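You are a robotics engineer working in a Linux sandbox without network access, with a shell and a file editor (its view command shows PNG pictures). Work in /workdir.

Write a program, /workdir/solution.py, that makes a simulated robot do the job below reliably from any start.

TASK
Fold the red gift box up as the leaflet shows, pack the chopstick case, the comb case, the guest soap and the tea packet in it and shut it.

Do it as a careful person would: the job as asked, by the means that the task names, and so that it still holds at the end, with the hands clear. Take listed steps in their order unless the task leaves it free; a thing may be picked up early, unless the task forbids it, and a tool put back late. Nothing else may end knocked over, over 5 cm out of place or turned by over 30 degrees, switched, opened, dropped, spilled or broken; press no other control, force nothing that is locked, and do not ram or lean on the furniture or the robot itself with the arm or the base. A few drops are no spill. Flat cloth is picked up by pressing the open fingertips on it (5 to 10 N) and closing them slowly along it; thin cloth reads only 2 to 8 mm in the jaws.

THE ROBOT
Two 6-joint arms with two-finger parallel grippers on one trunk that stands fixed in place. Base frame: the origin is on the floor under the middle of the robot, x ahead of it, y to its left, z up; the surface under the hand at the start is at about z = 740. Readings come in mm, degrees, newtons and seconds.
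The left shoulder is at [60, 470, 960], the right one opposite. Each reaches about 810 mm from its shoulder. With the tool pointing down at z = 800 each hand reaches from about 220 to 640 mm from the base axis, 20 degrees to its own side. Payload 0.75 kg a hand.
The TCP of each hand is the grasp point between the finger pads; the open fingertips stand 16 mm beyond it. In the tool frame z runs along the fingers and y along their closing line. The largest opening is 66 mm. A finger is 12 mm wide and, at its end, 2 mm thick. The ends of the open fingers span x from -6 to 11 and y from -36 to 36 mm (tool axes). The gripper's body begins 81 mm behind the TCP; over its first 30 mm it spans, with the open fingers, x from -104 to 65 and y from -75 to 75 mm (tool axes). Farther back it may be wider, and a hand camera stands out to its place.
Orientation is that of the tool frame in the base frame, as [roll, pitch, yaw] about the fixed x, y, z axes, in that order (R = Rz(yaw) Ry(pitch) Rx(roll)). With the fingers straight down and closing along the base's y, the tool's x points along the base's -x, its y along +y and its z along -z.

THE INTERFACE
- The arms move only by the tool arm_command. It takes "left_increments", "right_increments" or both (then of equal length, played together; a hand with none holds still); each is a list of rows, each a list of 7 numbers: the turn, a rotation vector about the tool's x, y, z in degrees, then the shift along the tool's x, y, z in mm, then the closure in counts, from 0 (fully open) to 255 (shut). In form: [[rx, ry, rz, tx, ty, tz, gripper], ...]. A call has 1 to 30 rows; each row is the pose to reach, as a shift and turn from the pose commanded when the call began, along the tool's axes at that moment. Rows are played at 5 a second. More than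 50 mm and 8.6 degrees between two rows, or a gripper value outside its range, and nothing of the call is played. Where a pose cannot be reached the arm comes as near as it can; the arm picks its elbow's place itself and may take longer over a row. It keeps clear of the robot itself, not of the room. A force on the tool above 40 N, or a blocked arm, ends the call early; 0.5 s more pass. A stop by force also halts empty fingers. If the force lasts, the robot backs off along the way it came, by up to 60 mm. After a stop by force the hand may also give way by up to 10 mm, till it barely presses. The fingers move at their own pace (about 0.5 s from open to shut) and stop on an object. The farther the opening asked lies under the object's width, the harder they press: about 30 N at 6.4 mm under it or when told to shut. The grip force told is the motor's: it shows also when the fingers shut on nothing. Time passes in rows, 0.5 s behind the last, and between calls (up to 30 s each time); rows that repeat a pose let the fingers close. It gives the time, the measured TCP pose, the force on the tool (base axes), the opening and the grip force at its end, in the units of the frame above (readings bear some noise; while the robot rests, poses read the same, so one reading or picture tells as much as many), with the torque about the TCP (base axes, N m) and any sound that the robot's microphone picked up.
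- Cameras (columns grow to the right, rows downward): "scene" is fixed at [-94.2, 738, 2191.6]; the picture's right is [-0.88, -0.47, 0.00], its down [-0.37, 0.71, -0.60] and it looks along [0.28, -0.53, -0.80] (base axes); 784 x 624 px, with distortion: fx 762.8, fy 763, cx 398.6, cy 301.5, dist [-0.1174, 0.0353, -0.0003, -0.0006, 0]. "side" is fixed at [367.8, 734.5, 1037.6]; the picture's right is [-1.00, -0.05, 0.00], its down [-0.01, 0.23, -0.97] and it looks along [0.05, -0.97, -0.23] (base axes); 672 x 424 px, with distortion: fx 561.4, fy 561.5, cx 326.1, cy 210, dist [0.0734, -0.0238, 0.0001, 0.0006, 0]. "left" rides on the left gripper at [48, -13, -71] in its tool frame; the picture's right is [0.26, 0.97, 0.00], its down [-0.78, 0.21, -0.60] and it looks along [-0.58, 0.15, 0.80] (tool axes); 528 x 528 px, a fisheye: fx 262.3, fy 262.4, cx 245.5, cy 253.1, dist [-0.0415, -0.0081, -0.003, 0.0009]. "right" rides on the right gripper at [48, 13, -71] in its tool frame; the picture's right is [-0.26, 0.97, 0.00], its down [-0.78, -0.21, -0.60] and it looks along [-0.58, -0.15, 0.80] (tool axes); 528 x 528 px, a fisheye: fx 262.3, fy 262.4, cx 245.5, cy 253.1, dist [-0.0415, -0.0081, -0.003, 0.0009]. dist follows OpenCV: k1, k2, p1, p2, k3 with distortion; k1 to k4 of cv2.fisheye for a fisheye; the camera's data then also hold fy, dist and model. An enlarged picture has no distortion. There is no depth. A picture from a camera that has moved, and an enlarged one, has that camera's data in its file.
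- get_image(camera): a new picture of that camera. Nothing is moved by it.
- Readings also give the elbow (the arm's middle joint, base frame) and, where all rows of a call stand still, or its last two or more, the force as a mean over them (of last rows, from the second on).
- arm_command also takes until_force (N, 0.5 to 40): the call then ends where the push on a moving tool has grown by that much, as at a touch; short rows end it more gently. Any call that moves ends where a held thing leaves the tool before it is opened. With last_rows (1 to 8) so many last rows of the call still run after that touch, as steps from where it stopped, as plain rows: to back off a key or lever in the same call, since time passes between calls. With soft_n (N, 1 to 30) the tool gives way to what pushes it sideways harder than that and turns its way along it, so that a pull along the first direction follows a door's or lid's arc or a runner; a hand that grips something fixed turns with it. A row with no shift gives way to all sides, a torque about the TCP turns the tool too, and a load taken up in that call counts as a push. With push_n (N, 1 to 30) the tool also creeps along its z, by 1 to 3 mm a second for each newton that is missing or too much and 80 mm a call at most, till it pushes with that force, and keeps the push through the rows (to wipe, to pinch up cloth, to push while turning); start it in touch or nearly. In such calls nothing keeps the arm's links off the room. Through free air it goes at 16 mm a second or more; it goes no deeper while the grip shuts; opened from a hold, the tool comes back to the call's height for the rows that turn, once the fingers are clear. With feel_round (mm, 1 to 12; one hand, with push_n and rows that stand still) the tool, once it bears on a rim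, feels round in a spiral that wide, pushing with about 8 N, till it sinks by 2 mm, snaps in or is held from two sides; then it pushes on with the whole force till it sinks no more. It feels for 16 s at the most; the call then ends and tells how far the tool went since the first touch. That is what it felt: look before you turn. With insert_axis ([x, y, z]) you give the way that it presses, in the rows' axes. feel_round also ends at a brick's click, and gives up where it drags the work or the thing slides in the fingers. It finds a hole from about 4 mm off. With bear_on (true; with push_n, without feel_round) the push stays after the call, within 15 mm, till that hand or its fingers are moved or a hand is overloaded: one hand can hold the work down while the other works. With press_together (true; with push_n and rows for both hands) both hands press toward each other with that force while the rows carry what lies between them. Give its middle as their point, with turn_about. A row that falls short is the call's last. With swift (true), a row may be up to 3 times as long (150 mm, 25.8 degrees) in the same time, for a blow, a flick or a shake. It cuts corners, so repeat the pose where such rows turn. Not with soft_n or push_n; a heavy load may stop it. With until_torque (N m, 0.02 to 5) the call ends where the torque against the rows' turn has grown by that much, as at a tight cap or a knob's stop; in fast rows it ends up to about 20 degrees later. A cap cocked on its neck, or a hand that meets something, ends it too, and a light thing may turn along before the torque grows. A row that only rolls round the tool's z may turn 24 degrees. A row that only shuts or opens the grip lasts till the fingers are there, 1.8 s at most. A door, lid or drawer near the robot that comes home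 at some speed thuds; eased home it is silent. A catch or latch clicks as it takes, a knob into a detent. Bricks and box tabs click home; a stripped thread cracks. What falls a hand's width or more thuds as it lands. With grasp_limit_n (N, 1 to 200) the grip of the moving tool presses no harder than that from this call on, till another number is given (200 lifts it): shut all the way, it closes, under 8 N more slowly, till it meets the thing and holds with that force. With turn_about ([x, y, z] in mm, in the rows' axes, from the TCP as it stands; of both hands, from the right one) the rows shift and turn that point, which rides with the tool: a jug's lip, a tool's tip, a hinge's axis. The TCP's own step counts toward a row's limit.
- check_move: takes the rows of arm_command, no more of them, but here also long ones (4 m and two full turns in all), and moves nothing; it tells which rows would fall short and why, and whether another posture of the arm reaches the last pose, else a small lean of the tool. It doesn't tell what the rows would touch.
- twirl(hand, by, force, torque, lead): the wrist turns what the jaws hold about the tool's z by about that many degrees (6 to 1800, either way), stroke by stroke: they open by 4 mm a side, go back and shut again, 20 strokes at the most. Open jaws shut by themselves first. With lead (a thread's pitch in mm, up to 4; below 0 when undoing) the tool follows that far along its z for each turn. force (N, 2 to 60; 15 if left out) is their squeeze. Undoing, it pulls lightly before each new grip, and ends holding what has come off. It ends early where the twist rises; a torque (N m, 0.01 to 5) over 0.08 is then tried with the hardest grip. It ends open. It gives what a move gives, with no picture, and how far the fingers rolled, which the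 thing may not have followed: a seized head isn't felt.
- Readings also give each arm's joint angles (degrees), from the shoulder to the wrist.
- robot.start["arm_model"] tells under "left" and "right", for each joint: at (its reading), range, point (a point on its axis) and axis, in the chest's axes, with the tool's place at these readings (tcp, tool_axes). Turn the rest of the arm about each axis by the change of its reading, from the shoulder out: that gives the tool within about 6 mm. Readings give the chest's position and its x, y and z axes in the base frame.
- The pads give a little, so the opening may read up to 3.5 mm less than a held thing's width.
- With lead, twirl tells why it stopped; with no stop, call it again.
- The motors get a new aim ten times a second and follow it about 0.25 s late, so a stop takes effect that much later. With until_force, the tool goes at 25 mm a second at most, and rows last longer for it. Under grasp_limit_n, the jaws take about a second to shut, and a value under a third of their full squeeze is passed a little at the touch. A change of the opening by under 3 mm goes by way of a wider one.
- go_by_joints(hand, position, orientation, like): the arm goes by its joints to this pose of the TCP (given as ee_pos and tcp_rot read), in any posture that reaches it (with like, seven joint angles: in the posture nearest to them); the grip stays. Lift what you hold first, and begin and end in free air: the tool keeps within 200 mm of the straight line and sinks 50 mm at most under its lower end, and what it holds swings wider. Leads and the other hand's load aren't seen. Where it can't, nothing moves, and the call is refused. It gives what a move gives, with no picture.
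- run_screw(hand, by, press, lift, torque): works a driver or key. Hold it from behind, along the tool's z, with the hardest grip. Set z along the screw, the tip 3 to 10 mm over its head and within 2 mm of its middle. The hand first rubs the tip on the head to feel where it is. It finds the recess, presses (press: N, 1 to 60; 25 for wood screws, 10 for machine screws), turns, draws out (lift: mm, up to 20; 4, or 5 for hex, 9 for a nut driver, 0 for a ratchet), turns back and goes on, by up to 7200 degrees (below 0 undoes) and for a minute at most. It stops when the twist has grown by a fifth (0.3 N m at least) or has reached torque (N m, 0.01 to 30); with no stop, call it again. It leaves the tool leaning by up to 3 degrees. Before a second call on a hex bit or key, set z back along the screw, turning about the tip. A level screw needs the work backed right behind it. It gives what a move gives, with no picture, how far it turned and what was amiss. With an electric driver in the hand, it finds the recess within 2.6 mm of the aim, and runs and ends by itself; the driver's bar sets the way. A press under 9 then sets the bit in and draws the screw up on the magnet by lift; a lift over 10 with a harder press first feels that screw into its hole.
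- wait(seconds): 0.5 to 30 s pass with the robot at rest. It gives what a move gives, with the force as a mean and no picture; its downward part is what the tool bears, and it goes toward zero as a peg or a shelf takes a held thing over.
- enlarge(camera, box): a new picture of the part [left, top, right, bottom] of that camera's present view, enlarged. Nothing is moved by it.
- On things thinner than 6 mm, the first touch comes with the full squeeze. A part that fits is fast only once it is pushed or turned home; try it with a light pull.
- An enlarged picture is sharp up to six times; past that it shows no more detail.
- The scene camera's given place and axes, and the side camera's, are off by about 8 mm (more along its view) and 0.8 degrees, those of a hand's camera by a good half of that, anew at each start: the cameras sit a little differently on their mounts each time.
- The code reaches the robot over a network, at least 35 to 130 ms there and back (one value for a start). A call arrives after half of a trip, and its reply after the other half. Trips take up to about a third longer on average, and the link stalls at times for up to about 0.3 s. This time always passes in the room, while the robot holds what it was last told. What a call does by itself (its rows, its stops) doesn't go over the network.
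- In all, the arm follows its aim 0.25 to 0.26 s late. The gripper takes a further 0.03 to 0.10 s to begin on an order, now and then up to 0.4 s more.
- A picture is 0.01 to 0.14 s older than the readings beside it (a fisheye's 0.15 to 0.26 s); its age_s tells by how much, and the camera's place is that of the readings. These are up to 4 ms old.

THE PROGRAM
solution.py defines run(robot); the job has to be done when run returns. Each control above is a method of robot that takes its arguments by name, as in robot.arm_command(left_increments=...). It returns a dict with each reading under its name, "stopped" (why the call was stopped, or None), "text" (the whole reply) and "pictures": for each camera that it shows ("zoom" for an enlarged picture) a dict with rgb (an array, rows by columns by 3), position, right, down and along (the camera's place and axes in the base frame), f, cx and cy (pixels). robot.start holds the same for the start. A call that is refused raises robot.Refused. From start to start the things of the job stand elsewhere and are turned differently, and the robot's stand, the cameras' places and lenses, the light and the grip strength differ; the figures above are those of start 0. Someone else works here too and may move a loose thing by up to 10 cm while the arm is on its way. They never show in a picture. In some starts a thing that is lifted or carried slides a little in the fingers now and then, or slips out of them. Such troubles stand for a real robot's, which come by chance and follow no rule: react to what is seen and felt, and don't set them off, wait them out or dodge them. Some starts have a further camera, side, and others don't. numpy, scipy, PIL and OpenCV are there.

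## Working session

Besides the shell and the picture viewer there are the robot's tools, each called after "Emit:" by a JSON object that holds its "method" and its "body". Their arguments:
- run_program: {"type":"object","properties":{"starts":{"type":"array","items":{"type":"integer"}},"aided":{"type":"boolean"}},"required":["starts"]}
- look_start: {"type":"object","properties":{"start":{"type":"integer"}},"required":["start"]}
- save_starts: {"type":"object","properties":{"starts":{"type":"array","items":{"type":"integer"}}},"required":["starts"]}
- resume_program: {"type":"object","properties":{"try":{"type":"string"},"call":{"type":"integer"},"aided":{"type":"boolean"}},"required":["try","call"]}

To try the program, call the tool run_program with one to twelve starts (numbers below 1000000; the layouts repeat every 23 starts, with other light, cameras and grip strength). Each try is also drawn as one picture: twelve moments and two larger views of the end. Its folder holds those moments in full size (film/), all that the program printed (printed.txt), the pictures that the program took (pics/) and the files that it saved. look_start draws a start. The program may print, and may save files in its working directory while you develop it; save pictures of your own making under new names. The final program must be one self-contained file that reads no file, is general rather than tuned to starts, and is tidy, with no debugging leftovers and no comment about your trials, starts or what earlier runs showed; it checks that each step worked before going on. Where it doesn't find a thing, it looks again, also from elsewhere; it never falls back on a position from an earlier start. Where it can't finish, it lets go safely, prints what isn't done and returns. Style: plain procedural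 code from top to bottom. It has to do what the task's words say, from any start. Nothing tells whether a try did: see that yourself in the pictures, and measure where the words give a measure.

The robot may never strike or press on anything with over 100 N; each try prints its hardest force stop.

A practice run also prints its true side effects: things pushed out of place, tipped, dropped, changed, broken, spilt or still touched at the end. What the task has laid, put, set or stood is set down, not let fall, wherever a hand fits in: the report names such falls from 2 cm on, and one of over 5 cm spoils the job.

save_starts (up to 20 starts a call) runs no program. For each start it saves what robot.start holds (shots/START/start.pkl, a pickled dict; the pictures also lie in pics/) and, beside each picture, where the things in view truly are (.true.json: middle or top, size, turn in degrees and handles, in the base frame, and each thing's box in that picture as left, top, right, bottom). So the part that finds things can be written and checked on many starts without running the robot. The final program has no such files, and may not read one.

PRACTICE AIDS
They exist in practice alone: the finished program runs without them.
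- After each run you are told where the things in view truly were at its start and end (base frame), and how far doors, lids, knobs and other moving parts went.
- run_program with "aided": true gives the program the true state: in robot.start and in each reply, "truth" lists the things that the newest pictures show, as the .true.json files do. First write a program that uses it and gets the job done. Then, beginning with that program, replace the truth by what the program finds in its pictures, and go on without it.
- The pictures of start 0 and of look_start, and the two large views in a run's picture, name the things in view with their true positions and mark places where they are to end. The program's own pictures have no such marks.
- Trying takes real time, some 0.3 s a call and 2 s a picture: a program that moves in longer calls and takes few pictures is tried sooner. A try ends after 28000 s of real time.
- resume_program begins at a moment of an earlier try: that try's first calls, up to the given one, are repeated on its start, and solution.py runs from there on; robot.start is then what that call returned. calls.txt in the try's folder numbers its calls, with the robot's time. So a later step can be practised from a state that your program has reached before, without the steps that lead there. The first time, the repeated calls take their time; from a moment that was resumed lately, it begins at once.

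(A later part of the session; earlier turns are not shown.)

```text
truly, at the end (base frame, mm): red gift box middle [333.0, -32.0, 741.0], turned -93.0 degrees; chopstick case middle [320.0, -30.0, 768.0], turned 86.0 degrees; red gift box inside top [337.0, -32.0, 742.0], turned -93.0 degrees; comb case middle [335.0, -35.0, 750.0], turned 0.0 degrees; guest soap middle [335.0, 21.0, 751.0], turned -3.0 degrees; tea packet middle [329.0, -89.0, 751.0], turned -5.0 degrees; knurled post middle [325.0, 345.0, 780.0], turned 90.0 degrees; knurled post middle [415.0, 345.0, 780.0], turned 90.0 degrees; red gift box left wall top middle [338.0, 67.0, 798.0], turned to 91.5 degrees (shut 90.0, open 0.0); red gift box right wall top middle [327.0, -130.0, 798.0], turned to 89.8 degrees (shut 90.0, open 0.0); red gift box left outer wall middle [338.0, 69.0, 770.0], turned to 89.5 degrees (shut 90.0, open 0.0); red gift box left lid wing middle [343.0, 59.0, 774.0], turned to 92.8 degrees (shut 90.0, open 0.0); red gift box left inner wall middle [338.0, 64.0, 770.0], turned to 88.4 degrees (shut 90.0, open 0.0); red gift box left front ear middle [304.0, 69.0, 770.0], turned to 89.4 degrees (shut 90.0, open 0.0); red gift box right back ear middle [360.0, -132.0, 770.0], turned to 89.5 degrees (shut 90.0, open 0.0); red gift box left back ear middle [372.0, 65.0, 770.0], turned to 89.5 degrees (shut 90.0, open 0.0)
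truly, parts that move: red gift box left front ear turns from 90 (shut) to 0 (open) degrees: -0 at the start, -13.7 to 145.7 on the way, 89.4 at the end; red gift box left outer wall turns from 90 (shut) to 0 (open) degrees: 0 at the start, -0.1 to 90.8 on the way, 89.5 at the end; red gift box right outer wall turns from 90 (shut) to 0 (open) degrees: 0 at the start, -0.1 to 90.3 on the way, 89.5 at the end; red gift box right wall top turns from 90 (shut) to 0 (open) degrees: 0 at the start, 0 to 127.2 on the way, 89.8 at the end; red gift box front wall turns from 90 (shut) to 0 (open) degrees: 0 at the start, 0 to 147.4 on the way, 84.4 at the end; red gift box left wall top turns from 90 (shut) to 0 (open) degrees: 0 at the start, -0.9 to 125.2 on the way, 91.5 at the end; red gift box right inner wall turns from 90 (shut) to 0 (open) degrees: 0 at the start, 0 to 106.3 on the way, 89.9 at the end; red gift box right front ear turns from 90 (shut) to 0 (open) degrees: -0 at the start, -13.7 to 147.5 on the way, 89.4 at the end
The box is folded, packed and shut.

start 179: the program ran to its end; ended at 1198 s after 666 calls; force stops 0; side effects: none; picture: runs/077_start179/film.png
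truly, at the start (base frame, mm): red gift box middle [355.0, -90.0, 741.0], turned -119.0 degrees; chopstick case middle [387.0, 246.0, 748.0], turned 0.0 degrees; red gift box inside top [359.0, -92.0, 742.0], turned -119.0 degrees; comb case middle [558.0, -391.0, 748.0], turned 171.0 degrees; guest soap middle [577.0, 145.0, 749.0], turned -137.0 degrees; tea packet middle [335.0, -456.0, 749.0], turned -17.0 degrees; red gift box left front ear middle [343.0, 58.0, 741.0], turned to -0.0 degrees (shut 90.0, open 0.0); red gift box left outer wall middle [418.0, 23.0, 741.0], turned to 0.0 degrees (shut 90.0, open 0.0); red gift box left wall top middle [433.0, 50.0, 741.0], turned to 0.0 degrees (shut 90.0, open 0.0); red gift box left inner wall middle [448.0, 77.0, 741.0], turned to 0.0 degrees (shut 90.0, open 0.0); red gift box front wall middle [282.0, -49.0, 741.0], turned to 0.0 degrees (shut 90.0, open 0.0); red gift box left back ear middle [488.0, -23.0, 741.0], turned to 0.0 degrees (shut 90.0, open 0.0); red gift box right back ear middle [368.0, -238.0, 741.0], turned to 0.0 degrees (shut 90.0, open 0.0); red gift box back wall middle [429.0, -131.0, 741.0], turned to -0.0 degrees (shut 90.0, open 0.0); red gift box right wall top middle [278.0, -230.0, 741.0], turned to 0.0 degrees (shut 90.0, open 0.0); red gift box right outer wall middle [293.0, -203.0, 741.0], turned to 0.0 degrees (shut 90.0, open 0.0)
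truly, at the end (base frame, mm): red gift box middle [346.0, -32.0, 741.0], turned -89.0 degrees; chopstick case middle [332.0, -37.0, 768.0], turned -89.0 degrees; red gift box inside top [350.0, -32.0, 742.0], turned -89.0 degrees; comb case middle [350.0, -31.0, 750.0], turned -178.0 degrees; guest soap middle [342.0, 25.0, 751.0], turned 179.0 degrees; tea packet middle [342.0, -85.0, 751.0], turned -179.0 degrees; knurled post middle [325.0, 345.0, 780.0], turned 90.0 degrees; knurled post middle [415.0, 345.0, 780.0], turned 90.0 degrees; red gift box right wall top middle [347.0, -131.0, 798.0], turned to 89.4 degrees (shut 90.0, open 0.0); red gift box left wall top middle [345.0, 67.0, 798.0], turned to 91.3 degrees (shut 90.0, open 0.0); red gift box right outer wall middle [347.0, -133.0, 770.0], turned to 89.5 degrees (shut 90.0, open 0.0); red gift box left outer wall middle [345.0, 69.0, 770.0], turned to 89.5 degrees (shut 90.0, open 0.0); red gift box right back ear middle [381.0, -130.0, 770.0], turned to 89.5 degrees (shut 90.0, open 0.0); red gift box left back ear middle [378.0, 67.0, 770.0], turned to 89.5 degrees (shut 90.0, open 0.0); red gift box left lid wing middle [349.0, 60.0, 774.0], turned to 91.9 degrees (shut 90.0, open 0.0); red gift box right lid wing middle [352.0, -123.0, 775.0], turned to 94.2 degrees (shut 90.0, open 0.0)
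truly, parts that move: red gift box left front ear turns from 90 (shut) to 0 (open) degrees: -0 at the start, -9.3 to 148.3 on the way, 89.5 at the end; red gift box left outer wall turns from 90 (shut) to 0 (open) degrees: 0 at the start, -0.1 to 90.8 on the way, 89.5 at the end; red gift box left wall top turns from 90 (shut) to 0 (open) degrees: 0 at the start, -1.4 to 127.1 on the way, 91.3 at the end; red gift box left inner wall turns from 90 (shut) to 0 (open) degrees: 0 at the start, 0 to 93 on the way, 88.7 at the end; red gift box front wall turns from 90 (shut) to 0 (open) degrees: 0 at the start, 0 to 145.3 on the way, 85.6 at the end; red gift box left back ear turns from 90 (shut) to 0 (open) degrees: 0 at the start, -11.8 to 145.4 on the way, 89.5 at the end; red gift box right back ear turns from 90 (shut) to 0 (open) degrees: 0 at the start, -1.2 to 147 on the way, 89.5 at the end; red gift box back wall turns from 90 (shut) to 0 (open) degrees: -0 at the start, -0.8 to 85.8 on the way, 85.7 at the end
trouble with the tea packet: the jaws did not close on it
The box is folded, packed and shut.

start 180: the program ran to its end; ended at 1277 s after 680 calls; force stops 0; side effects: none; picture: runs/077_start180/film.png
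truly, at the start (base frame, mm): red gift box middle [340.0, -159.0, 741.0], turned -112.0 degrees; chopstick case middle [463.0, 164.0, 748.0], turned -68.0 degrees; red gift box inside top [344.0, -161.0, 742.0], turned -112.0 degrees; comb case middle [558.0, -307.0, 750.0], turned 17.0 degrees; guest soap middle [601.0, 106.0, 749.0], turned 36.0 degrees; tea packet middle [585.0, -427.0, 749.0], turned -54.0 degrees; red gift box right back ear middle [372.0, -304.0, 741.0], turned to 0.0 degrees (shut 90.0, open 0.0); red gift box right lid wing middle [456.0, -328.0, 741.0], turned to 0.0 degrees (shut 90.0, open 0.0); red gift box right wall top middle [281.0, -309.0, 741.0], turned to -0.0 degrees (shut 90.0, open 0.0); red gift box right inner wall middle [270.0, -337.0, 741.0], turned to -0.0 degrees (shut 90.0, open 0.0); red gift box right outer wall middle [292.0, -280.0, 741.0], turned to 0.0 degrees (shut 90.0, open 0.0); red gift box left front ear middle [308.0, -15.0, 741.0], turned to -0.0 degrees (shut 90.0, open 0.0); red gift box back wall middle [419.0, -191.0, 741.0], turned to -0.0 degrees (shut 90.0, open 0.0); red gift box lid middle [496.0, -221.0, 741.0], turned to -0.0 degrees (shut 90.0, open 0.0); red gift box left wall top middle [399.0, -10.0, 741.0], turned to -0.0 degrees (shut 90.0, open 0.0); red gift box left outer wall middle [388.0, -39.0, 741.0], turned to -0.0 degrees (shut 90.0, open 0.0)
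truly, at the end (base frame, mm): red gift box middle [336.0, -36.0, 741.0], turned -91.0 degrees; chopstick case middle [322.0, -37.0, 768.0], turned -91.0 degrees; red gift box inside top [340.0, -36.0, 742.0], turned -91.0 degrees; comb case middle [339.0, -31.0, 750.0], turned 174.0 degrees; guest soap middle [332.0, 27.0, 751.0], turned 0.0 degrees; tea packet middle [332.0, -92.0, 751.0], turned -1.0 degrees; knurled post middle [325.0, 345.0, 780.0], turned 90.0 degrees; knurled post middle [415.0, 345.0, 780.0], turned 90.0 degrees; red gift box left wall top middle [338.0, 63.0, 798.0], turned to 91.7 degrees (shut 90.0, open 0.0); red gift box right wall top middle [334.0, -134.0, 798.0], turned to 89.7 degrees (shut 90.0, open 0.0); red gift box left outer wall middle [338.0, 66.0, 770.0], turned to 89.5 degrees (shut 90.0, open 0.0); red gift box right outer wall middle [334.0, -137.0, 770.0], turned to 89.5 degrees (shut 90.0, open 0.0); red gift box right back ear middle [367.0, -135.0, 770.0], turned to 89.5 degrees (shut 90.0, open 0.0); red gift box left lid wing middle [342.0, 55.0, 775.0], turned to 93.8 degrees (shut 90.0, open 0.0); red gift box left back ear middle [371.0, 62.0, 770.0], turned to 89.5 degrees (shut 90.0, open 0.0); red gift box left inner wall middle [338.0, 61.0, 770.0], turned to 88.3 degrees (shut 90.0, open 0.0)
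truly, parts that move: red gift box right back ear turns from 90 (shut) to 0 (open) degrees: 0 at the start, -1.2 to 141.9 on the way, 89.5 at the end; red gift box right lid wing turns from 90 (shut) to 0 (open) degrees: 0 at the start, 0 to 159.1 on the way, 94.8 at the end; red gift box right wall top turns from 90 (shut) to 0 (open) degrees: -0 at the start, -0 to 125.8 on the way, 89.7 at the end; red gift box right inner wall turns from 90 (shut) to 0 (open) degrees: -0 at the start, -0 to 106.1 on the way, 89.8 at the end; red gift box right outer wall turns from 90 (shut) to 0 (open) degrees: 0 at the start, -0.1 to 90.3 on the way, 89.5 at the end; red gift box left front ear turns from 90 (shut) to 0 (open) degrees: -0 at the start, -10 to 147.1 on the way, 89.5 at the end; red gift box back wall turns from 90 (shut) to 0 (open) degrees: -0 at the start, -0.8 to 85.8 on the way, 85.8 at the end; red gift box lid turns from 90 (shut) to 0 (open) degrees: -0 at the start, -3.1 to 96.4 on the way, 96.4 at the end
The box is folded, packed and shut.

start 181: the program ran to its end; ended at 1246 s after 695 calls; force stops 0; side effects: none; picture: runs/077_start181/film.png
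truly, at the start (base frame, mm): red gift box middle [368.0, -181.0, 741.0], turned -103.0 degrees; chopstick case middle [363.0, 216.0, 748.0], turned 136.0 degrees; red gift box inside top [372.0, -182.0, 742.0], turned -103.0 degrees; comb case middle [435.0, -442.0, 748.0], turned -139.0 degrees; guest soap middle [604.0, 91.0, 749.0], turned -6.0 degrees; tea packet middle [589.0, -301.0, 751.0], turned -154.0 degrees; red gift box right outer wall middle [338.0, -307.0, 741.0], turned to 0.0 degrees (shut 90.0, open 0.0); red gift box right back ear middle [420.0, -320.0, 741.0], turned to 0.0 degrees (shut 90.0, open 0.0); red gift box right wall top middle [331.0, -337.0, 741.0], turned to -0.0 degrees (shut 90.0, open 0.0); red gift box right inner wall middle [323.0, -366.0, 741.0], turned to -0.0 degrees (shut 90.0, open 0.0); red gift box right front ear middle [259.0, -281.0, 741.0], turned to -0.0 degrees (shut 90.0, open 0.0); red gift box back wall middle [450.0, -201.0, 741.0], turned to -0.0 degrees (shut 90.0, open 0.0); red gift box left inner wall middle [412.0, 4.0, 741.0], turned to -0.0 degrees (shut 90.0, open 0.0); red gift box left wall top middle [405.0, -25.0, 741.0], turned to -0.0 degrees (shut 90.0, open 0.0); red gift box left front ear middle [316.0, -42.0, 741.0], turned to -0.0 degrees (shut 90.0, open 0.0); red gift box front wall middle [286.0, -161.0, 741.0], turned to 0.0 degrees (shut 90.0, open 0.0)
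truly, at the end (base frame, mm): red gift box middle [341.0, -26.0, 741.0], turned -92.0 degrees; chopstick case middle [330.0, -27.0, 768.0], turned -92.0 degrees; red gift box inside top [345.0, -27.0, 742.0], turned -92.0 degrees; comb case middle [344.0, -26.0, 750.0], turned -2.0 degrees; guest soap middle [342.0, 27.0, 751.0], turned -2.0 degrees; tea packet middle [337.0, -78.0, 751.0], turned 177.0 degrees; knurled post middle [325.0, 345.0, 780.0], turned 90.0 degrees; knurled post middle [415.0, 345.0, 780.0], turned 90.0 degrees; red gift box right wall top middle [338.0, -125.0, 798.0], turned to 89.3 degrees (shut 90.0, open 0.0); red gift box left wall top middle [344.0, 72.0, 798.0], turned to 91.3 degrees (shut 90.0, open 0.0); red gift box right outer wall middle [338.0, -127.0, 770.0], turned to 89.5 degrees (shut 90.0, open 0.0); red gift box left outer wall middle [344.0, 75.0, 770.0], turned to 89.5 degrees (shut 90.0, open 0.0); red gift box right back ear middle [372.0, -126.0, 770.0], turned to 89.5 degrees (shut 90.0, open 0.0); red gift box right lid wing middle [343.0, -117.0, 775.0], turned to 95.5 degrees (shut 90.0, open 0.0); red gift box left lid wing middle [349.0, 65.0, 774.0], turned to 93.2 degrees (shut 90.0, open 0.0); red gift box right inner wall middle [338.0, -122.0, 770.0], turned to 90.3 degrees (shut 90.0, open 0.0)
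truly, parts that move: red gift box right outer wall turns from 90 (shut) to 0 (open) degrees: 0 at the start, 0 to 90.4 on the way, 89.5 at the end; red gift box right back ear turns from 90 (shut) to 0 (open) degrees: 0 at the start, -1.2 to 142 on the way, 89.5 at the end; red gift box right wall top turns from 90 (shut) to 0 (open) degrees: -0 at the start, -0 to 125.8 on the way, 89.3 at the end; red gift box right inner wall turns from 90 (shut) to 0 (open) degrees: -0 at the start, -0 to 103.8 on the way, 90.3 at the end; red gift box right front ear turns from 90 (shut) to 0 (open) degrees: -0 at the start, -6.2 to 145.8 on the way, 89.5 at the end; red gift box back wall turns from 90 (shut) to 0 (open) degrees: -0 at the start, -0.8 to 85.8 on the way, 85.6 at the end; red gift box left inner wall turns from 90 (shut) to 0 (open) degrees: -0 at the start, -0 to 106.1 on the way, 88.7 at the end; red gift box left wall top turns from 90 (shut) to 0 (open) degrees: -0 at the start, -1.4 to 126.6 on the way, 91.3 at the end
The box is folded, packed and shut.

start 182: the program ran to its end; ended at 1184 s after 663 calls; force stops 0; side effects: none; picture: runs/077_start182/film.png
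truly, at the start (base frame, mm): red gift box middle [362.0, -182.0, 741.0], turned -57.0 degrees; chopstick case middle [386.0, 152.0, 748.0], turned 177.0 degrees; red gift box inside top [366.0, -180.0, 742.0], turned -57.0 degrees; comb case middle [308.0, -419.0, 748.0], turned -32.0 degrees; guest soap middle [333.0, 262.0, 749.0], turned -5.0 degrees; tea packet middle [590.0, -396.0, 749.0], turned 65.0 degrees; red gift box right inner wall middle [467.0, -342.0, 741.0], turned to 0.0 degrees (shut 90.0, open 0.0); red gift box right wall top middle [451.0, -316.0, 741.0], turned to 0.0 degrees (shut 90.0, open 0.0); red gift box right outer wall middle [434.0, -291.0, 741.0], turned to 0.0 degrees (shut 90.0, open 0.0); red gift box left back ear middle [364.0, -34.0, 741.0], turned to 0.0 degrees (shut 90.0, open 0.0); red gift box right front ear middle [361.0, -331.0, 741.0], turned to -0.0 degrees (shut 90.0, open 0.0); red gift box left lid wing middle [441.0, 6.0, 741.0], turned to 0.0 degrees (shut 90.0, open 0.0); red gift box left inner wall middle [257.0, -23.0, 741.0], turned to 0.0 degrees (shut 90.0, open 0.0); red gift box right back ear middle [499.0, -239.0, 741.0], turned to 0.0 degrees (shut 90.0, open 0.0); red gift box left wall top middle [274.0, -49.0, 741.0], turned to 0.0 degrees (shut 90.0, open 0.0); red gift box left outer wall middle [291.0, -74.0, 741.0], turned to 0.0 degrees (shut 90.0, open 0.0)
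truly, at the end (base frame, mm): red gift box middle [335.0, -33.0, 741.0], turned -90.0 degrees; chopstick case middle [323.0, -32.0, 768.0], turned -91.0 degrees; red gift box inside top [339.0, -33.0, 742.0], turned -90.0 degrees; comb case middle [342.0, -28.0, 750.0], turned 1.0 degrees; guest soap middle [333.0, 25.0, 751.0], turned 179.0 degrees; tea packet middle [335.0, -86.0, 751.0], turned 0.0 degrees; knurled post middle [325.0, 345.0, 780.0], turned 90.0 degrees; knurled post middle [415.0, 345.0, 780.0], turned 90.0 degrees; red gift box left wall top middle [335.0, 66.0, 798.0], turned to 93.1 degrees (shut 90.0, open 0.0); red gift box right wall top middle [336.0, -131.0, 798.0], turned to 90.1 degrees (shut 90.0, open 0.0); red gift box right outer wall middle [336.0, -134.0, 770.0], turned to 89.5 degrees (shut 90.0, open 0.0); red gift box left outer wall middle [335.0, 68.0, 770.0], turned to 89.5 degrees (shut 90.0, open 0.0); red gift box right back ear middle [369.0, -131.0, 770.0], turned to 89.5 degrees (shut 90.0, open 0.0); red gift box left back ear middle [369.0, 66.0, 770.0], turned to 89.5 degrees (shut 90.0, open 0.0); red gift box right lid wing middle [340.0, -124.0, 774.0], turned to 93.3 degrees (shut 90.0, open 0.0); red gift box left lid wing middle [340.0, 58.0, 775.0], turned to 95.2 degrees (shut 90.0, open 0.0)
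truly, parts that move: red gift box right inner wall turns from 90 (shut) to 0 (open) degrees: 0 at the start, 0 to 105.9 on the way, 89.5 at the end; red gift box right wall top turns from 90 (shut) to 0 (open) degrees: 0 at the start, 0 to 125.3 on the way, 90.1 at the end; red gift box right outer wall turns from 90 (shut) to 0 (open) degrees: 0 at the start, 0 to 90.4 on the way, 89.5 at the end; red gift box left back ear turns from 90 (shut) to 0 (open) degrees: 0 at the start, -11.8 to 149.3 on the way, 89.5 at the end; red gift box right front ear turns from 90 (shut) to 0 (open) degrees: -0 at the start, -9.6 to 146.3 on the way, 89.4 at the end; red gift box left lid wing turns from 90 (shut) to 0 (open) degrees: 0 at the start, -9.5 to 159.8 on the way, 95.2 at the end; red gift box left inner wall turns from 90 (shut) to 0 (open) degrees: 0 at the start, 0 to 106 on the way, 86.8 at the end; red gift box right back ear turns from 90 (shut) to 0 (open) degrees: 0 at the start, -1.2 to 146.5 on the way, 89.5 at the end
The box is folded, packed and shut.

start 183: the program ran to its end; ended at 986 s after 553 calls; force stops 0; side effects: none; picture: runs/077_start183/film.png
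truly, at the start (base frame, mm): red gift box middle [370.0, -95.0, 741.0], turned -59.0 degrees; chopstick case middle [339.0, 176.0, 748.0], turned 7.0 degrees; red gift box inside top [374.0, -93.0, 742.0], turned -59.0 degrees; comb case middle [590.0, -310.0, 748.0], turned -53.0 degrees; guest soap middle [451.0, 260.0, 749.0], turned -89.0 degrees; tea packet middle [350.0, -512.0, 749.0], turned 3.0 degrees; red gift box left back ear middle [378.0, 53.0, 741.0], turned to 0.0 degrees (shut 90.0, open 0.0); red gift box left outer wall middle [303.0, 16.0, 741.0], turned to 0.0 degrees (shut 90.0, open 0.0); red gift box left wall top middle [287.0, 42.0, 741.0], turned to 0.0 degrees (shut 90.0, open 0.0); red gift box left inner wall middle [272.0, 68.0, 741.0], turned to 0.0 degrees (shut 90.0, open 0.0); red gift box left lid wing middle [457.0, 90.0, 741.0], turned to 0.0 degrees (shut 90.0, open 0.0); red gift box left front ear middle [236.0, -33.0, 741.0], turned to -0.0 degrees (shut 90.0, open 0.0); red gift box back wall middle [443.0, -52.0, 741.0], turned to -0.0 degrees (shut 90.0, open 0.0); red gift box right front ear middle [363.0, -243.0, 741.0], turned to -0.0 degrees (shut 90.0, open 0.0); red gift box lid middle [514.0, -9.0, 741.0], turned to -0.0 degrees (shut 90.0, open 0.0); red gift box right inner wall middle [469.0, -258.0, 741.0], turned to 0.0 degrees (shut 90.0, open 0.0)
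truly, at the end (base frame, mm): red gift box middle [353.0, -28.0, 741.0], turned -91.0 degrees; chopstick case middle [291.0, 209.0, 748.0], turned 60.0 degrees; red gift box inside top [357.0, -28.0, 742.0], turned -91.0 degrees; comb case middle [590.0, -310.0, 748.0], turned -53.0 degrees; guest soap middle [353.0, 24.0, 751.0], turned 178.0 degrees; tea packet middle [435.0, -573.0, 749.0], turned -1.0 degrees; knurled post middle [325.0, 345.0, 780.0], turned 90.0 degrees; knurled post middle [415.0, 345.0, 780.0], turned 90.0 degrees; numeral rail middle [300.0, 540.0, 758.0], turned -90.0 degrees; price stand base middle [425.0, 540.0, 751.0], turned -90.0 degrees; offer board middle [542.0, 360.0, 815.0], turned -90.0 degrees; red gift box right lid wing middle [415.0, -143.0, 854.0], turned to 0.3 degrees (shut 90.0, open 0.0); red gift box right wall top middle [351.0, -127.0, 798.0], turned to 90.4 degrees (shut 90.0, open 0.0); board holder middle [540.0, 360.0, 748.0], turned -90.0 degrees; red gift box right front ear middle [318.0, -126.0, 770.0], turned to 89.5 degrees (shut 90.0, open 0.0); red gift box right outer wall middle [351.0, -129.0, 770.0], turned to 89.5 degrees (shut 90.0, open 0.0)
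truly, parts that move: red gift box left back ear turns from 90 (shut) to 0 (open) degrees: 0 at the start, -11.8 to 148.6 on the way, 89.5 at the end; red gift box left outer wall turns from 90 (shut) to 0 (open) degrees: 0 at the start, -0.1 to 90.8 on the way, 89.5 at the end; red gift box left wall top turns from 90 (shut) to 0 (open) degrees: 0 at the start, -1.3 to 125.2 on the way, 91.5 at the end; red gift box left inner wall turns from 90 (shut) to 0 (open) degrees: 0 at the start, 0 to 104.9 on the way, 88.8 at the end; red gift box left lid wing turns from 90 (shut) to 0 (open) degrees: 0 at the start, 0 to 1.2 on the way, 0.9 at the end; red gift box left front ear turns from 90 (shut) to 0 (open) degrees: -0 at the start, -6.9 to 147.2 on the way, 89.5 at the end; red gift box back wall turns from 90 (shut) to 0 (open) degrees: -0 at the start, -0.8 to 85.7 on the way, 85.6 at the end; red gift box right front ear turns from 90 (shut) to 0 (open) degrees: -0 at the start, -6.9 to 148.2 on the way, 89.5 at the end
trouble with the tea packet: the jaws did not close on it
Gave up: there is no way to pack the tea packet.
Not done: pack things, fold tuck, fold left wing, fold right wing, close box.

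start 184: the program ran to its end; ended at 1248 s after 669 calls; force stops 0; side effects: none; picture: runs/077_start184/film.png
truly, at the start (base frame, mm): red gift box middle [388.0, -198.0, 741.0], turned -109.0 degrees; chopstick case middle [323.0, 181.0, 748.0], turned -43.0 degrees; red gift box inside top [392.0, -199.0, 742.0], turned -109.0 degrees; comb case middle [441.0, -465.0, 748.0], turned -15.0 degrees; guest soap middle [525.0, 72.0, 749.0], turned 24.0 degrees; tea packet middle [553.0, -480.0, 749.0], turned -177.0 degrees; red gift box right back ear middle [427.0, -341.0, 741.0], turned to 0.0 degrees (shut 90.0, open 0.0); red gift box right inner wall middle [326.0, -378.0, 741.0], turned to 0.0 degrees (shut 90.0, open 0.0); red gift box right wall top middle [336.0, -349.0, 741.0], turned to 0.0 degrees (shut 90.0, open 0.0); red gift box right lid wing middle [512.0, -361.0, 741.0], turned to 0.0 degrees (shut 90.0, open 0.0); red gift box right outer wall middle [346.0, -320.0, 741.0], turned to 0.0 degrees (shut 90.0, open 0.0); red gift box right front ear middle [270.0, -287.0, 741.0], turned to -0.0 degrees (shut 90.0, open 0.0); red gift box left front ear middle [350.0, -55.0, 741.0], turned to -0.0 degrees (shut 90.0, open 0.0); red gift box back wall middle [468.0, -225.0, 741.0], turned to -0.0 degrees (shut 90.0, open 0.0); red gift box lid middle [547.0, -252.0, 741.0], turned to -0.0 degrees (shut 90.0, open 0.0); red gift box left wall top middle [440.0, -46.0, 741.0], turned to 0.0 degrees (shut 90.0, open 0.0)
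truly, at the end (base frame, mm): red gift box middle [341.0, -30.0, 741.0], turned -91.0 degrees; chopstick case middle [331.0, -31.0, 768.0], turned 87.0 degrees; red gift box inside top [345.0, -30.0, 742.0], turned -91.0 degrees; comb case middle [351.0, -27.0, 750.0], turned 0.0 degrees; guest soap middle [348.0, 34.0, 751.0], turned -5.0 degrees; tea packet middle [341.0, -83.0, 751.0], turned -2.0 degrees; knurled post middle [325.0, 295.0, 780.0], turned 90.0 degrees; knurled post middle [415.0, 295.0, 780.0], turned 90.0 degrees; red gift box right wall top middle [340.0, -129.0, 798.0], turned to 91.7 degrees (shut 90.0, open 0.0); red gift box left wall top middle [343.0, 69.0, 798.0], turned to 93.1 degrees (shut 90.0, open 0.0); offer board middle [542.0, 310.0, 815.0], turned -90.0 degrees; red gift box right outer wall middle [340.0, -131.0, 770.0], turned to 89.5 degrees (shut 90.0, open 0.0); red gift box left outer wall middle [343.0, 71.0, 770.0], turned to 89.5 degrees (shut 90.0, open 0.0); red gift box right back ear middle [373.0, -129.0, 769.0], turned to 89.5 degrees (shut 90.0, open 0.0); red gift box left lid wing middle [346.0, 62.0, 775.0], turned to 90.8 degrees (shut 90.0, open 0.0); red gift box right lid wing middle [343.0, -120.0, 775.0], turned to 96.5 degrees (shut 90.0, open 0.0)
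truly, parts that move: red gift box right back ear turns from 90 (shut) to 0 (open) degrees: 0 at the start, -1.2 to 135.5 on the way, 89.5 at the end; red gift box right inner wall turns from 90 (shut) to 0 (open) degrees: 0 at the start, 0 to 90.6 on the way, 87.8 at the end; red gift box right wall top turns from 90 (shut) to 0 (open) degrees: 0 at the start, 0 to 122.7 on the way, 91.7 at the end; red gift box right lid wing turns from 90 (shut) to 0 (open) degrees: 0 at the start, 0 to 161.9 on the way, 96.5 at the end; red gift box right outer wall turns from 90 (shut) to 0 (open) degrees: 0 at the start, 0 to 90.3 on the way, 89.5 at the end; red gift box right front ear turns from 90 (shut) to 0 (open) degrees: -0 at the start, -9.6 to 140.5 on the way, 89.5 at the end; red gift box left front ear turns from 90 (shut) to 0 (open) degrees: -0 at the start, -9.6 to 148.1 on the way, 89.5 at the end; red gift box back wall turns from 90 (shut) to 0 (open) degrees: -0 at the start, -0.7 to 86.7 on the way, 86.7 at the end
The box is folded, packed and shut.
```

```bash
cd /workdir && cmp solution.py dev/clean_077.py && wc -l solution.py && ls runs | tail -30 && cat src/i_pack.py
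```

```text
2025 solution.py
071_start159
071_start160
072_start148
073_start148
074_start148
075_start148
076_start161
076_start162
076_start163
076_start164
076_start165
076_start166
076_start167
076_start168
076_start169
076_start170
076_start171
076_start172
077_start173
077_start174
077_start175
077_start176
077_start177
077_start178
077_start179
077_start180
077_start181
077_start182
077_start183
077_start184


# ---------------------------------------------------------------- picking and placing

# name: u and v in the box, the height it rests at, the directions that the hand may give it, how far off its middle it is held
PLACES = {'guest soap': (-2, 52, CARD, (180,), 9), 'tea packet': (-2, -52, CARD, (180,), 9),
          'comb case': (1, 0, CARD, (180,), 12), 'chopstick case': (-14, 0, CARD + 18, (90, -90), 0)}
# the grips on whose way the hand has run into something
BLOCKED = []


def nearest_hand(place):
    return 'left' if place[1] > -60 else 'right'


def free_hands():
    """The hands that are not holding the box down."""
    return [hand for hand in SIDE if not ARM[hand]['push'].any()]


def seek(name):
    """Look for a thing where it was last seen, and then all over the table."""
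    spots = [LYING.pop(name)[:2]] if name in LYING else []
    for spot in spots + [box_place()[:2], *vec((360, 200), (540, 130), (360, -400), (540, -400), (540, -200))]:
        hand, pictures = nearest_hand(spot), []
        if hand not in free_hands():
            continue
        for back in (50, 170):
            above = vec(np.clip(spot[0] - back, 250, 480), spot[1], TABLE + 240), tool(0, 0, 0)
            if joints_for(hand, *above) is None:
                continue
            travel(hand, *above, OPEN)
            regain(hand)
            rest()
            pictures.append(take(hand))
            place = find_item(name, pictures + [take('scene')], spot)
            if place is not None:
                LYING[name] = place
                STATE['solid'] = STATE['solid'][distance_to(name, place, STATE['solid']) > 12]
                return
    raise Failed('the %s is not to be seen' % name)


def grip_pose(name, place, flip, along, across=0, skew=0):
    """The hand's pose on a thing that lies at a place; the hand may lean along it and across it, and stand askew."""
    spin = place[2] + flip
    R = rot(Z, spin + skew) @ rot(X, across) @ tool(0, along, 0)
    low = 5 + ITEMS[name][1] / 2 * abs(R[2, 1])
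    return vec(*place[:2], TABLE + low) + PLACES[name][4] * vec(cosd(spin), sind(spin), 0), R


def opening(name):
    return min(66, ITEMS[name][1] + 22)


def can_reach(hand, name, p, R, margin):
    """Whether the arm takes that pose well and the hand keeps the margin from all else."""
    return (ease(hand, p, R) > min(0, (margin - 8) / 1.5) and ease(hand, p + 100 * Z, R) > -10
            and room(p, R, opening(name), STATE['solid']) > margin - 6
            and room(p, R, opening(name), np.vstack([loose_things(name), FIXTURES])) > margin
            and all(np.linalg.norm(p - p0) > 30 or np.linalg.norm(turn_vector(R @ R0.T)) > 14 for p0, R0 in BLOCKED))


def hands_by_nearness(name):
    return sorted(free_hands(), key=lambda hand: -SIDE[hand] * LYING[name][1])


def in_tray(name):
    return np.all(np.abs(in_box(np.r_[LYING[name][:2], TABLE])[:2]) < (50, 95))


def packing_plan(name, margins):
    """The hand, its grip on the thing and its way into the box; None if the thing is in or lies too awkwardly."""
    if in_tray(name):
        return None
    u, v, floor, directions, _ = PLACES[name]
    for margin, along, across, hand, flip, direction in itertools.product(
            margins, (0, 8, 16), (0, -8, 8), hands_by_nearness(name), (0, 180), directions):
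        p, R = grip_pose(name, (*at(u, v, 0)[:2], BOX['yaw'] + direction), 0, along, -8 * np.sign(v))
        if ease(hand, p, R) > 0 and can_reach(hand, name, *grip_pose(name, LYING[name], flip, along, across), margin):
            p = p + floor * Z
            return hand, (flip, along, across), [(at(-40, 0.8 * v, 105), R), (p - 65 * R[:, 2], R), (p, R)]
    return None


def shifting_plan(name, busy):
    """The hand, its grip on the thing and its way to a handy place clear of the busy points; None if there is none."""
    taken = np.vstack([busy, patch(TABLE_EDGE, TABLE_EDGE, -600, 400), loose_things(name)[:, :2], STATE['solid'][:, :2]])
    taken = np.unique(np.round(taken / 6), axis=0) * 6
    places = sorted((vec(*place) for place in itertools.product(range(270, 521, 20), range(-540, 341, 15), range(0, 360, 30))),
                    key=lambda place: place[0] + 0.8 * abs(place[1] - LYING[name][1]))
    grips = sorted(itertools.product((0, 180), range(0, 41, 8), (0, -6, 6, -12, 12), (0, -12, 12, -24, 24)),
                   key=lambda grip: grip[1] + 2.5 * abs(grip[2]) + 1.5 * abs(grip[3]))
    for margin in (14, 8, 2):
        ways = ((hand, grip) for grip in grips for hand in hands_by_nearness(name)
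                if can_reach(hand, name, *grip_pose(name, LYING[name], *grip), margin))
        for hand, grip in itertools.islice(ways, 1):
            for place in places:
                (p, R), plain = grip_pose(name, place, 0, grip[1]), grip_pose(name, place, 0, 0)
                if (distance_to(name, place, taken).min() > 16 and ease(hand, *plain) > 8
                        and can_reach(hand, name, p, R, margin) and can_reach(hand, name, *plain, margin)):
                    return hand, grip, [(p + 80 * Z, R), (p + 40 * Z, R), (p + 2 * Z, R)]
    return None


def holds(hand, name):
    return -5 < STATE['reply'][hand + '_finger_gap'] - ITEMS[name][1] < 6


def look_down(hand, name):
    """Look at a thing from just above it and note where it lies; gives how far that is from where it was taken to be."""
    before = LYING[name]
    regain(hand)
    rest()
    place = find_item(name, [take(hand)], before, strict=False)
    if place is None:
        seek(name)
        return np.inf
    place[2] = before[2] + (place[2] - before[2] + 90) % 180 - 90
    LYING[name] = place
    return np.abs(place - before).max()


def shows_in_tray(hand, name):
    """Whether the thing, or the glare on it, hides the box's floor where it was laid."""
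    regain(hand)
    rest()
    own, glare, card = cover(name, [take(hand)], LYING[name], PLACES[name][2])
    print('  in tray', name, own, glare, card)  #dev
    return own + glare > card


def pick_up(hand, name, p, R):
    move(hand, [(p + 35 * Z, R)], grip=counts(opening(name)))
    move(hand, [(p, R)], 40)
    set_grip(hand, SHUT, grasp_limit_n=20)
    rep('took', hand)  #dev
    if not holds(hand, name):
        raise Stopped('the jaws did not close on it')
    STATE['carrying'] = name
    move(hand, [(p + 30 * Z, R)], 40)


def put_down(hand, name, way_in):
    """Set the carried thing down at the end of the way in, and come back out."""
    travel(hand, *way_in[0])
    p, R = way_in[-1]
    move(hand, way_in[1:-1] + [(p - 15 * R[:, 2], R)], 80)
    if not holds(hand, name):
        raise Stopped('it slipped out of the jaws')
    move(hand, [(p - 4 * Z, R)], 20)
    rep('down', hand)  #dev
    STATE['carrying'] = None
    set_grip(hand, counts(ITEMS[name][1] + 6), grasp_limit_n=200)
    spin = np.degrees(np.arctan2(-R[0, 1], R[1, 1]))
    LYING[name] = vec(*p[:2], spin) - PLACES[name][4] * vec(cosd(spin), sind(spin), 0)
    move(hand, way_in[-2::-1], 100)
    set_grip(hand, OPEN)


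def transfer(name, make_plan):
    """Move a thing as planned, starting over where it has been moved or has slipped; False if there is no plan."""
    for _ in range(7):
        planned = make_plan()
        print('  plan', name, LYING[name], planned and (planned[:2], planned[2][-1][0]))  #dev
        mark(name)  #dev
        if planned is None:
            return False
        hand, grip, way_in = planned
        p, R = grip_pose(name, LYING[name], *grip)
        travel(hand, p + 100 * Z, R, OPEN)
        if look_down(hand, name) > 12:
            continue
        p, R = grip_pose(name, LYING[name], *grip)
        try:
            pick_up(hand, name, p, R)
            put_down(hand, name, way_in)
        except Failed as trouble:
            print('trouble with the %s: %s' % (name, trouble))
            if STATE['carrying'] and holds(hand, name):
                withdraw(hand, 30, 60)
                put_down(hand, name, [(p + 40 * Z, R), (p, R)])
            elif not STATE['carrying'] and 'force' in str(trouble):
                BLOCKED.append((p, R))
            get_clear(hand)
            seek(name)
            continue
        if (in_tray(name) and shows_in_tray(hand, name)) or look_down(hand, name) < 40:
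            return True
    raise Failed('the %s does not stay in the hand' % name)


def patch(x0, x1, y0, y1):
    return np.mgrid[x0:x1 + 1:10, y0:y1 + 1:10].reshape(2, -1).T


def shift(name, busy):
    """Lay a thing in a handy place clear of the busy points; False if there is no way to."""
    return transfer(name, lambda: shifting_plan(name, busy))
```

```bash
cd /workdir && cat src/g_air.py src/m_main.py
```

```text
# ---------------------------------------------------------------- finding a way through the air

# blocks that make up a hand: from and to along the tool's x, along its y, and behind the fingertips
HAND_PARTS = [(-23, 17, -76, 76, 88, 118), (-33, 27, -36, 36, 118, 235), (15, 62, -26, 26, 85, 112),
              (-113, -20, -23, 23, 115, 160)]
HAND_CORNERS = vec((0, -33, 0), (0, 33, 0), *[(x, y, -d) for part in HAND_PARTS
                                              for x, y, d in itertools.product(part[:2], part[2:4], part[4:])])
# the plate that carries the arms, and the wall along the table's right side
FIXTURES = vec(*[(x, y, z) for x, z in ((183, 790), (183, 811), (183, 832), (160, 832), (135, 832))
                 for y in range(-600, 601, 12)],
               *itertools.product(range(150, 751, 15), [-624], range(745, 1100, 15)))


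def room(p, R, gap, points):
    """How far a hand, with what it carries, stays from the points; below zero they lie within it."""
    points = points[np.linalg.norm(points - (p - 100 * R[:, 2]), axis=1) < 190]
    x, y, d = ((points - p) @ R * (1, 1, -1)).T
    y, wide, thick = np.abs(y), np.interp(d, (0, 46, 66, 88), (5, 22, 28, 22)), np.interp(d, (0, 46, 66), (1.5, 22, 27))
    parts = [(-wide, wide, gap / 2, gap / 2 + thick, 0, 88), *HAND_PARTS]
    if STATE['carrying']:
        half = ITEMS[STATE['carrying']][0] / 2 + 12
        parts.append((-half, half, -gap / 2, gap / 2, -12, 15))
    least = 40
    for x0, x1, y0, y1, d0, d1 in parts:
        beyond = np.maximum([x0 - x, y0 - y, d0 - d], [x - x1, y - y1, d - d1])
        least = (np.linalg.norm(np.maximum(beyond, 0), axis=0) + np.minimum(beyond.max(0), 0)).min(initial=least)
    return least


def loose_things(but=None):
    """Points on the raised parts of the box and on the lying things."""
    points = [card_points(BOX)]
    for name, place in LYING.items():
        if name != but:
            corners = np.c_[footprint(name, place), [TABLE + ITEMS[name][2]] * 4]
            points.append(np.linspace(corners, np.roll(corners, 1, 0), 12).reshape(-1, 3))
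    points = np.vstack(points)
    return points[points[:, 2] > TABLE + 5]


def travel(hand, p, R, grip=None):
    """Go through the air to a pose, by the plainest of several ways that keeps well clear of everything."""
    grip = ARM[hand]['grip'] if grip is None else grip
    other, other_axes = aim(OTHER[hand])
    points = np.vstack([loose_things(STATE['carrying']), STATE['solid'], FIXTURES, other + HAND_CORNERS @ other_axes.T])
    beside = vec(380, BOX['y'] + 260 * SIDE[hand], TABLE + 170)

    def ways_out(p, R):
        back, aside = p - 70 * R[:, 2], 120 * SIDE[hand] * Y
        low, high = (np.maximum(p, (TABLE + height) * Z) * Z + p * (1, 1, 0) for height in (130, 260))
        return [[(q, R) for q in places]
                for places in ([], [back], [low], [back, back + aside], [low, low + aside], [low, beside], [high])]

    def lack(rows):
        poses = [tip_at(hand, q) for q in rows]
        gaps = np.linspace(STATE['reply'][hand + '_finger_gap'], 66 * (1 - grip / 255), len(rows))
        rooms = vec(*[min(room(p, R, gaps[0] if STATE['carrying'] else gap, points), p[2] + (HAND_CORNERS @ R[2]).min() - TABLE)
                      for (p, R), gap in zip(poses, gaps)])
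        gone = np.cumsum(vec(4, 4, 4, 2, 2, 1) @ np.abs(np.diff(rows, axis=0, prepend=rows[:1])).T)
        return (np.minimum(25, np.minimum(rooms[0] + 0.15 * gone, rooms[-1] + 0.15 * (gone[-1] - gone))) - rooms).max()

    ways = [even_rows(hand, out + into[::-1] + [(p, R)]) for out in ways_out(*aim(hand)) for into in ways_out(p, R)]
    best, least = None, np.inf
    for rows in sorted(filter(None, ways), key=len):
        missing = lack(rows)
        if missing < least - 1:
            best, least = rows, missing
        if least < 5:
            break
    travelled(hand, p, least, best)  #dev
    if best is None:
        raise Failed('the %s hand cannot reach %s' % (hand, np.round(p)))
    play({hand: best[1:]}, {hand: grip}, gradual=True)


def look(hand, *loose):
    """Find the box anew, with the angles of its loose creases; where it does not show, from farther off."""
    for offset in ((0, 0, 0), (-70, 30, 40), (70, 30, 40)):
        p, R = vantage_pose(hand)
        travel(hand, p + vec(1, SIDE[hand], 1) * offset, R, OPEN)
        regain(hand)
        rest()
        pictures = [zoom(at(30, 0, 50), 270), take(hand)]
        if locate(pictures, loose):
            note_moves(pictures)
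            return
    raise Failed('the box is not to be seen in the shape it should have')


def get_clear(hand):
    """After a stop, let go and draw the hand back, while the other takes up its hold again."""
    STATE['carrying'] = None
    if ARM[OTHER[hand]]['push'].any():
        push(OTHER[hand], ARM[OTHER[hand]]['push'])
    ARM[hand].update(aim=read_joints(hand), push=np.zeros(3))
    set_grip(hand, counts(min(66, STATE['reply'][hand + '_finger_gap'] + 12)), grasp_limit_n=200)
    withdraw(hand, 60, 60)


# ---------------------------------------------------------------- the job

# where the box stands for the walls and the left side, for the right side, and for packing and the lid
FIRST_PLACE, SECOND_PLACE, LAST_PLACE = vec(372, -92, 0), vec(420, 40, 0), vec(345, -25, 0)
WALLS = ('front', 'back')


def take_bearings():
    PARK['left'] = left_parks()[0]
    for hand in SIDE:
        jump(hand, PARK[hand], tool(0, 0, 0))
    pictures = calibrate_all()
    calibrated(pictures)  #dev
    for name in ITEMS:
        place = find_item(name, [pictures[k] for k in (0, 9, 10, 11, 20, 21, 22)])
        if place is not None:
            LYING[name] = place
    survey(pictures)
    for name in ITEMS:
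        if name not in LYING:
            seek(name)


def clear_the_way(margin=12):
    """Lay aside what lies on the blank or where the box and the hands will move, as far as a free hand can."""
    swept = [card_points({**BOX, **dict(zip(BOX, place))})[:, :2] for place in slide_path(FIRST_PLACE)]
    busy = np.vstack([*swept, patch(350, 480, 110, 170), patch(345, 395, -355, -305), patch(450, 460, -390, -320),
                      patch(250, 260, -285, -265)])
    roomy = np.vstack([busy, patch(250, 350, 60, 120), patch(480, 620, 60, 170)])
    for name in reversed(ITEMS):
        if name in LYING and nearest_hand(LYING[name]) in free_hands():
            for points in (roomy, busy)[margin < 12:]:
                if distance_to(name, LYING[name], points).min() > margin or shift(name, points):
                    break


def attempt(what, action, *hands):
    """Run an action and give its result; if the robot stops it, get the hands clear."""
    try:
        return action()
    except Stopped as stop:
        print('stopped while trying to %s: %s' % (what, stop))
        for hand in hands:
            get_clear(hand)
        return None


def achieve(what, hand, action, loose, done, tries=3):
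    """Do something to the box and look; repeat that till the look shows it done."""
    for _ in range(tries):
        clear_the_way(2)
        attempt(what, action, hand)
        look(hand, *loose)
        if done():
            return
        print('NOT DONE', what)  #dev
    raise Failed('could not ' + what)


def place_blank():
    for slack in (1, 1, 1, 1.4, 2):
        look('right')
        if np.all(np.abs(box_place() - FIRST_PLACE) < slack * vec(4, 7, 2.5)):
            return
        clear_the_way(2)
        attempt('slide the blank', lambda: slide_box(FIRST_PLACE), *SIDE)
    raise Failed('the blank does not slide into place')


def raise_right_flap():
    press({'left': (0, 10, tool(90, 35, 10))}, 18)
    look('right')
    achieve('raise the right flap', 'right', lambda: lift_flap('right'), ['right top'], lambda: BOX['right top'] > 18, 4)


def crease_front():
    achieve('crease the front wall', 'right', lambda: crease_wall('front'), ('front', 'right top'), lambda: BOX['front'] > 13)


def crease_back():
    achieve('crease the back wall', 'right', lambda: crease_wall('back'), (*WALLS, 'right top'), lambda: BOX['back'] > 20)


def raise_back():
    achieve('raise the back wall', 'right', raise_back_wall, WALLS, lambda: BOX['back'] > 72)


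def raise_front():
    achieve('raise the front wall', 'right', raise_front_wall, WALLS, lambda: BOX['front'] > 72)


def fold_an_ear(hand, wall):
    name = '%s %s ear' % (hand, wall)
    achieve('fold the ' + name, hand, lambda: fold_ear(hand, wall), (*WALLS, name), lambda: BOX[name] > 78)


def fold_left_ears():
    hold_inside()
    let_go('left', height=70)
    look('left', *WALLS)
    for wall in ('back', 'front'):
        fold_an_ear('left', wall)
        if wall == 'front':
            free_front_wall()
        achieve('stand the %s wall upright' % wall, 'left', lambda: right_the_wall(wall), WALLS, lambda: BOX[wall] > 79)


def raise_left_flap():
    achieve('raise the left flap', 'left', lambda: lift_flap('left'), ['left top'], lambda: BOX['left top'] > 18, 4)


def lock_side(hand):
    """Roll a side wall in over the ears till it clicks; the hand is left holding it."""
    def roll():
        if BOX[hand + ' outer'] < 10:
            bend_knee(hand)
        else:
            straddle(hand)
        return roll_side(hand)

    for _ in range(3):
        clear_the_way(2)
        if attempt('lock the %s side' % hand, roll, hand):
            return
        print('NOT DONE lock', hand)  #dev
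        set_grip(hand, OPEN)
        withdraw(hand, 60, 60)
        shape_flap(hand, min(BOX[hand + ' outer'], 50), 70, 20)
        look(hand, *[hand + part for part in (' outer', ' top', ' inner')])
    raise Failed('the %s side wall does not click home' % hand)


def lock_left_side():
    lock_side('left')


def fold_right_ears():
    let_go('right', height=70)
    look('right', 'back')
    carry_box('left', SECOND_PLACE)
    look('right', 'back')
    for wall in ('back', 'front'):
        fold_an_ear('right', wall)


def lock_right_side():
    lock_side('right')


def bring_near():
    # the locked ears keep the back wall at this angle
    BOX['back'] = 85.5
    leave_wall('left')
    look('left')
    carry_box('right', LAST_PLACE)
    leave_wall('right')
    look('right')


def pack_things():
    for name in ITEMS:
        transfer(name, lambda: packing_plan(name, (14, 8)))
        if not in_tray(name):
            shift(name, np.vstack([patch(250, 620, -170, 120), patch(440, 620, 120, 170)]))
            transfer(name, lambda: packing_plan(name, (14, 8, 2)))
        if not in_tray(name):
            raise Failed('there is no way to pack the ' + name)
        del LYING[name]
        for hand in SIDE:
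            if np.linalg.norm(aim(hand)[0] - vantage_pose(hand)[0]) > 30:
                look(hand)


def fold_tuck():
    hold_wall('right')
    look('left', 'lid')
    achieve('bend the tuck flap', 'left', lambda: bend_tuck('left'), ('lid', 'tuck'), lambda: BOX['tuck'] > 38)


def work_wing(hand, *checked):
    """The other hand holds the box meanwhile and then looks, as a wing shows best from the far side."""
    other = OTHER[hand]
    if not ARM[other]['push'].any():
        hold_wall(other)
        look(hand, 'lid')
    attempt('fold the %s wing' % hand, lambda: fold_wing(hand), hand)
    look(hand, 'lid')
    leave_wall(other)
    look(other, 'lid', *checked)


def fold_a_wing(hand):
    name = hand + ' wing'
    for _ in range(3):
        work_wing(hand, name)
        if BOX[name] > 55:
            BOX[name] = WING_SET
            return
        print('NOT DONE', name)  #dev
    raise Failed('could not fold the ' + name)


def fold_left_wing():
    fold_a_wing('left')


def fold_right_wing():
    fold_a_wing('right')


def close_box():
    """A lid that springs wide open again has had a wing land on a side wall, so the wings are folded anew."""
    for tried in range(4):
        if tried and lid_slope() > 70:
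            fetch_back()
            for hand in SIDE:
                work_wing(hand)
        clear_the_way(2)
        attempt('shut the lid', shut_lid, *SIDE)
        look('left', 'lid')
        if lid_slope() < 7:
            return
        print('NOT DONE lid')  #dev
    raise Failed('could not shut the lid')


JOB = (take_bearings, clear_the_way, place_blank, raise_right_flap, crease_front, crease_back, raise_back, raise_front,
       fold_left_ears, raise_left_flap, lock_left_side, fold_right_ears, lock_right_side, bring_near, pack_things,
       fold_tuck, fold_left_wing, fold_right_wing, close_box)


def give_up():
    """Set down what is carried, let go of the box and draw both hands back."""
    for hand in SIDE:
        try:
            if STATE['carrying'] and holds(hand, STATE['carrying']):
                p, R = aim(hand)
                play({hand: plan(hand, [(vec(p[0], p[1], TABLE + 5), R)], 25)}, until_force=15)
        except (Failed, STATE['robot'].Refused) as trouble:
            print('the %s hand went no lower: %s' % (hand, trouble))
        try:
            get_clear(hand)
            park(hand)
        except (Failed, STATE['robot'].Refused) as trouble:
            print('the %s hand is not back in its place: %s' % (hand, trouble))


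def run(robot):
    begin(robot)
    for number, step in enumerate(JOB):
        try:
            step()
        except (Failed, robot.Refused) as trouble:
            print('Gave up: %s.' % trouble)
            print('Not done: %s.' % ', '.join(left.__name__.replace('_', ' ') for left in JOB[number:]))
            give_up()
            return
    print('The box is folded, packed and shut.')
```

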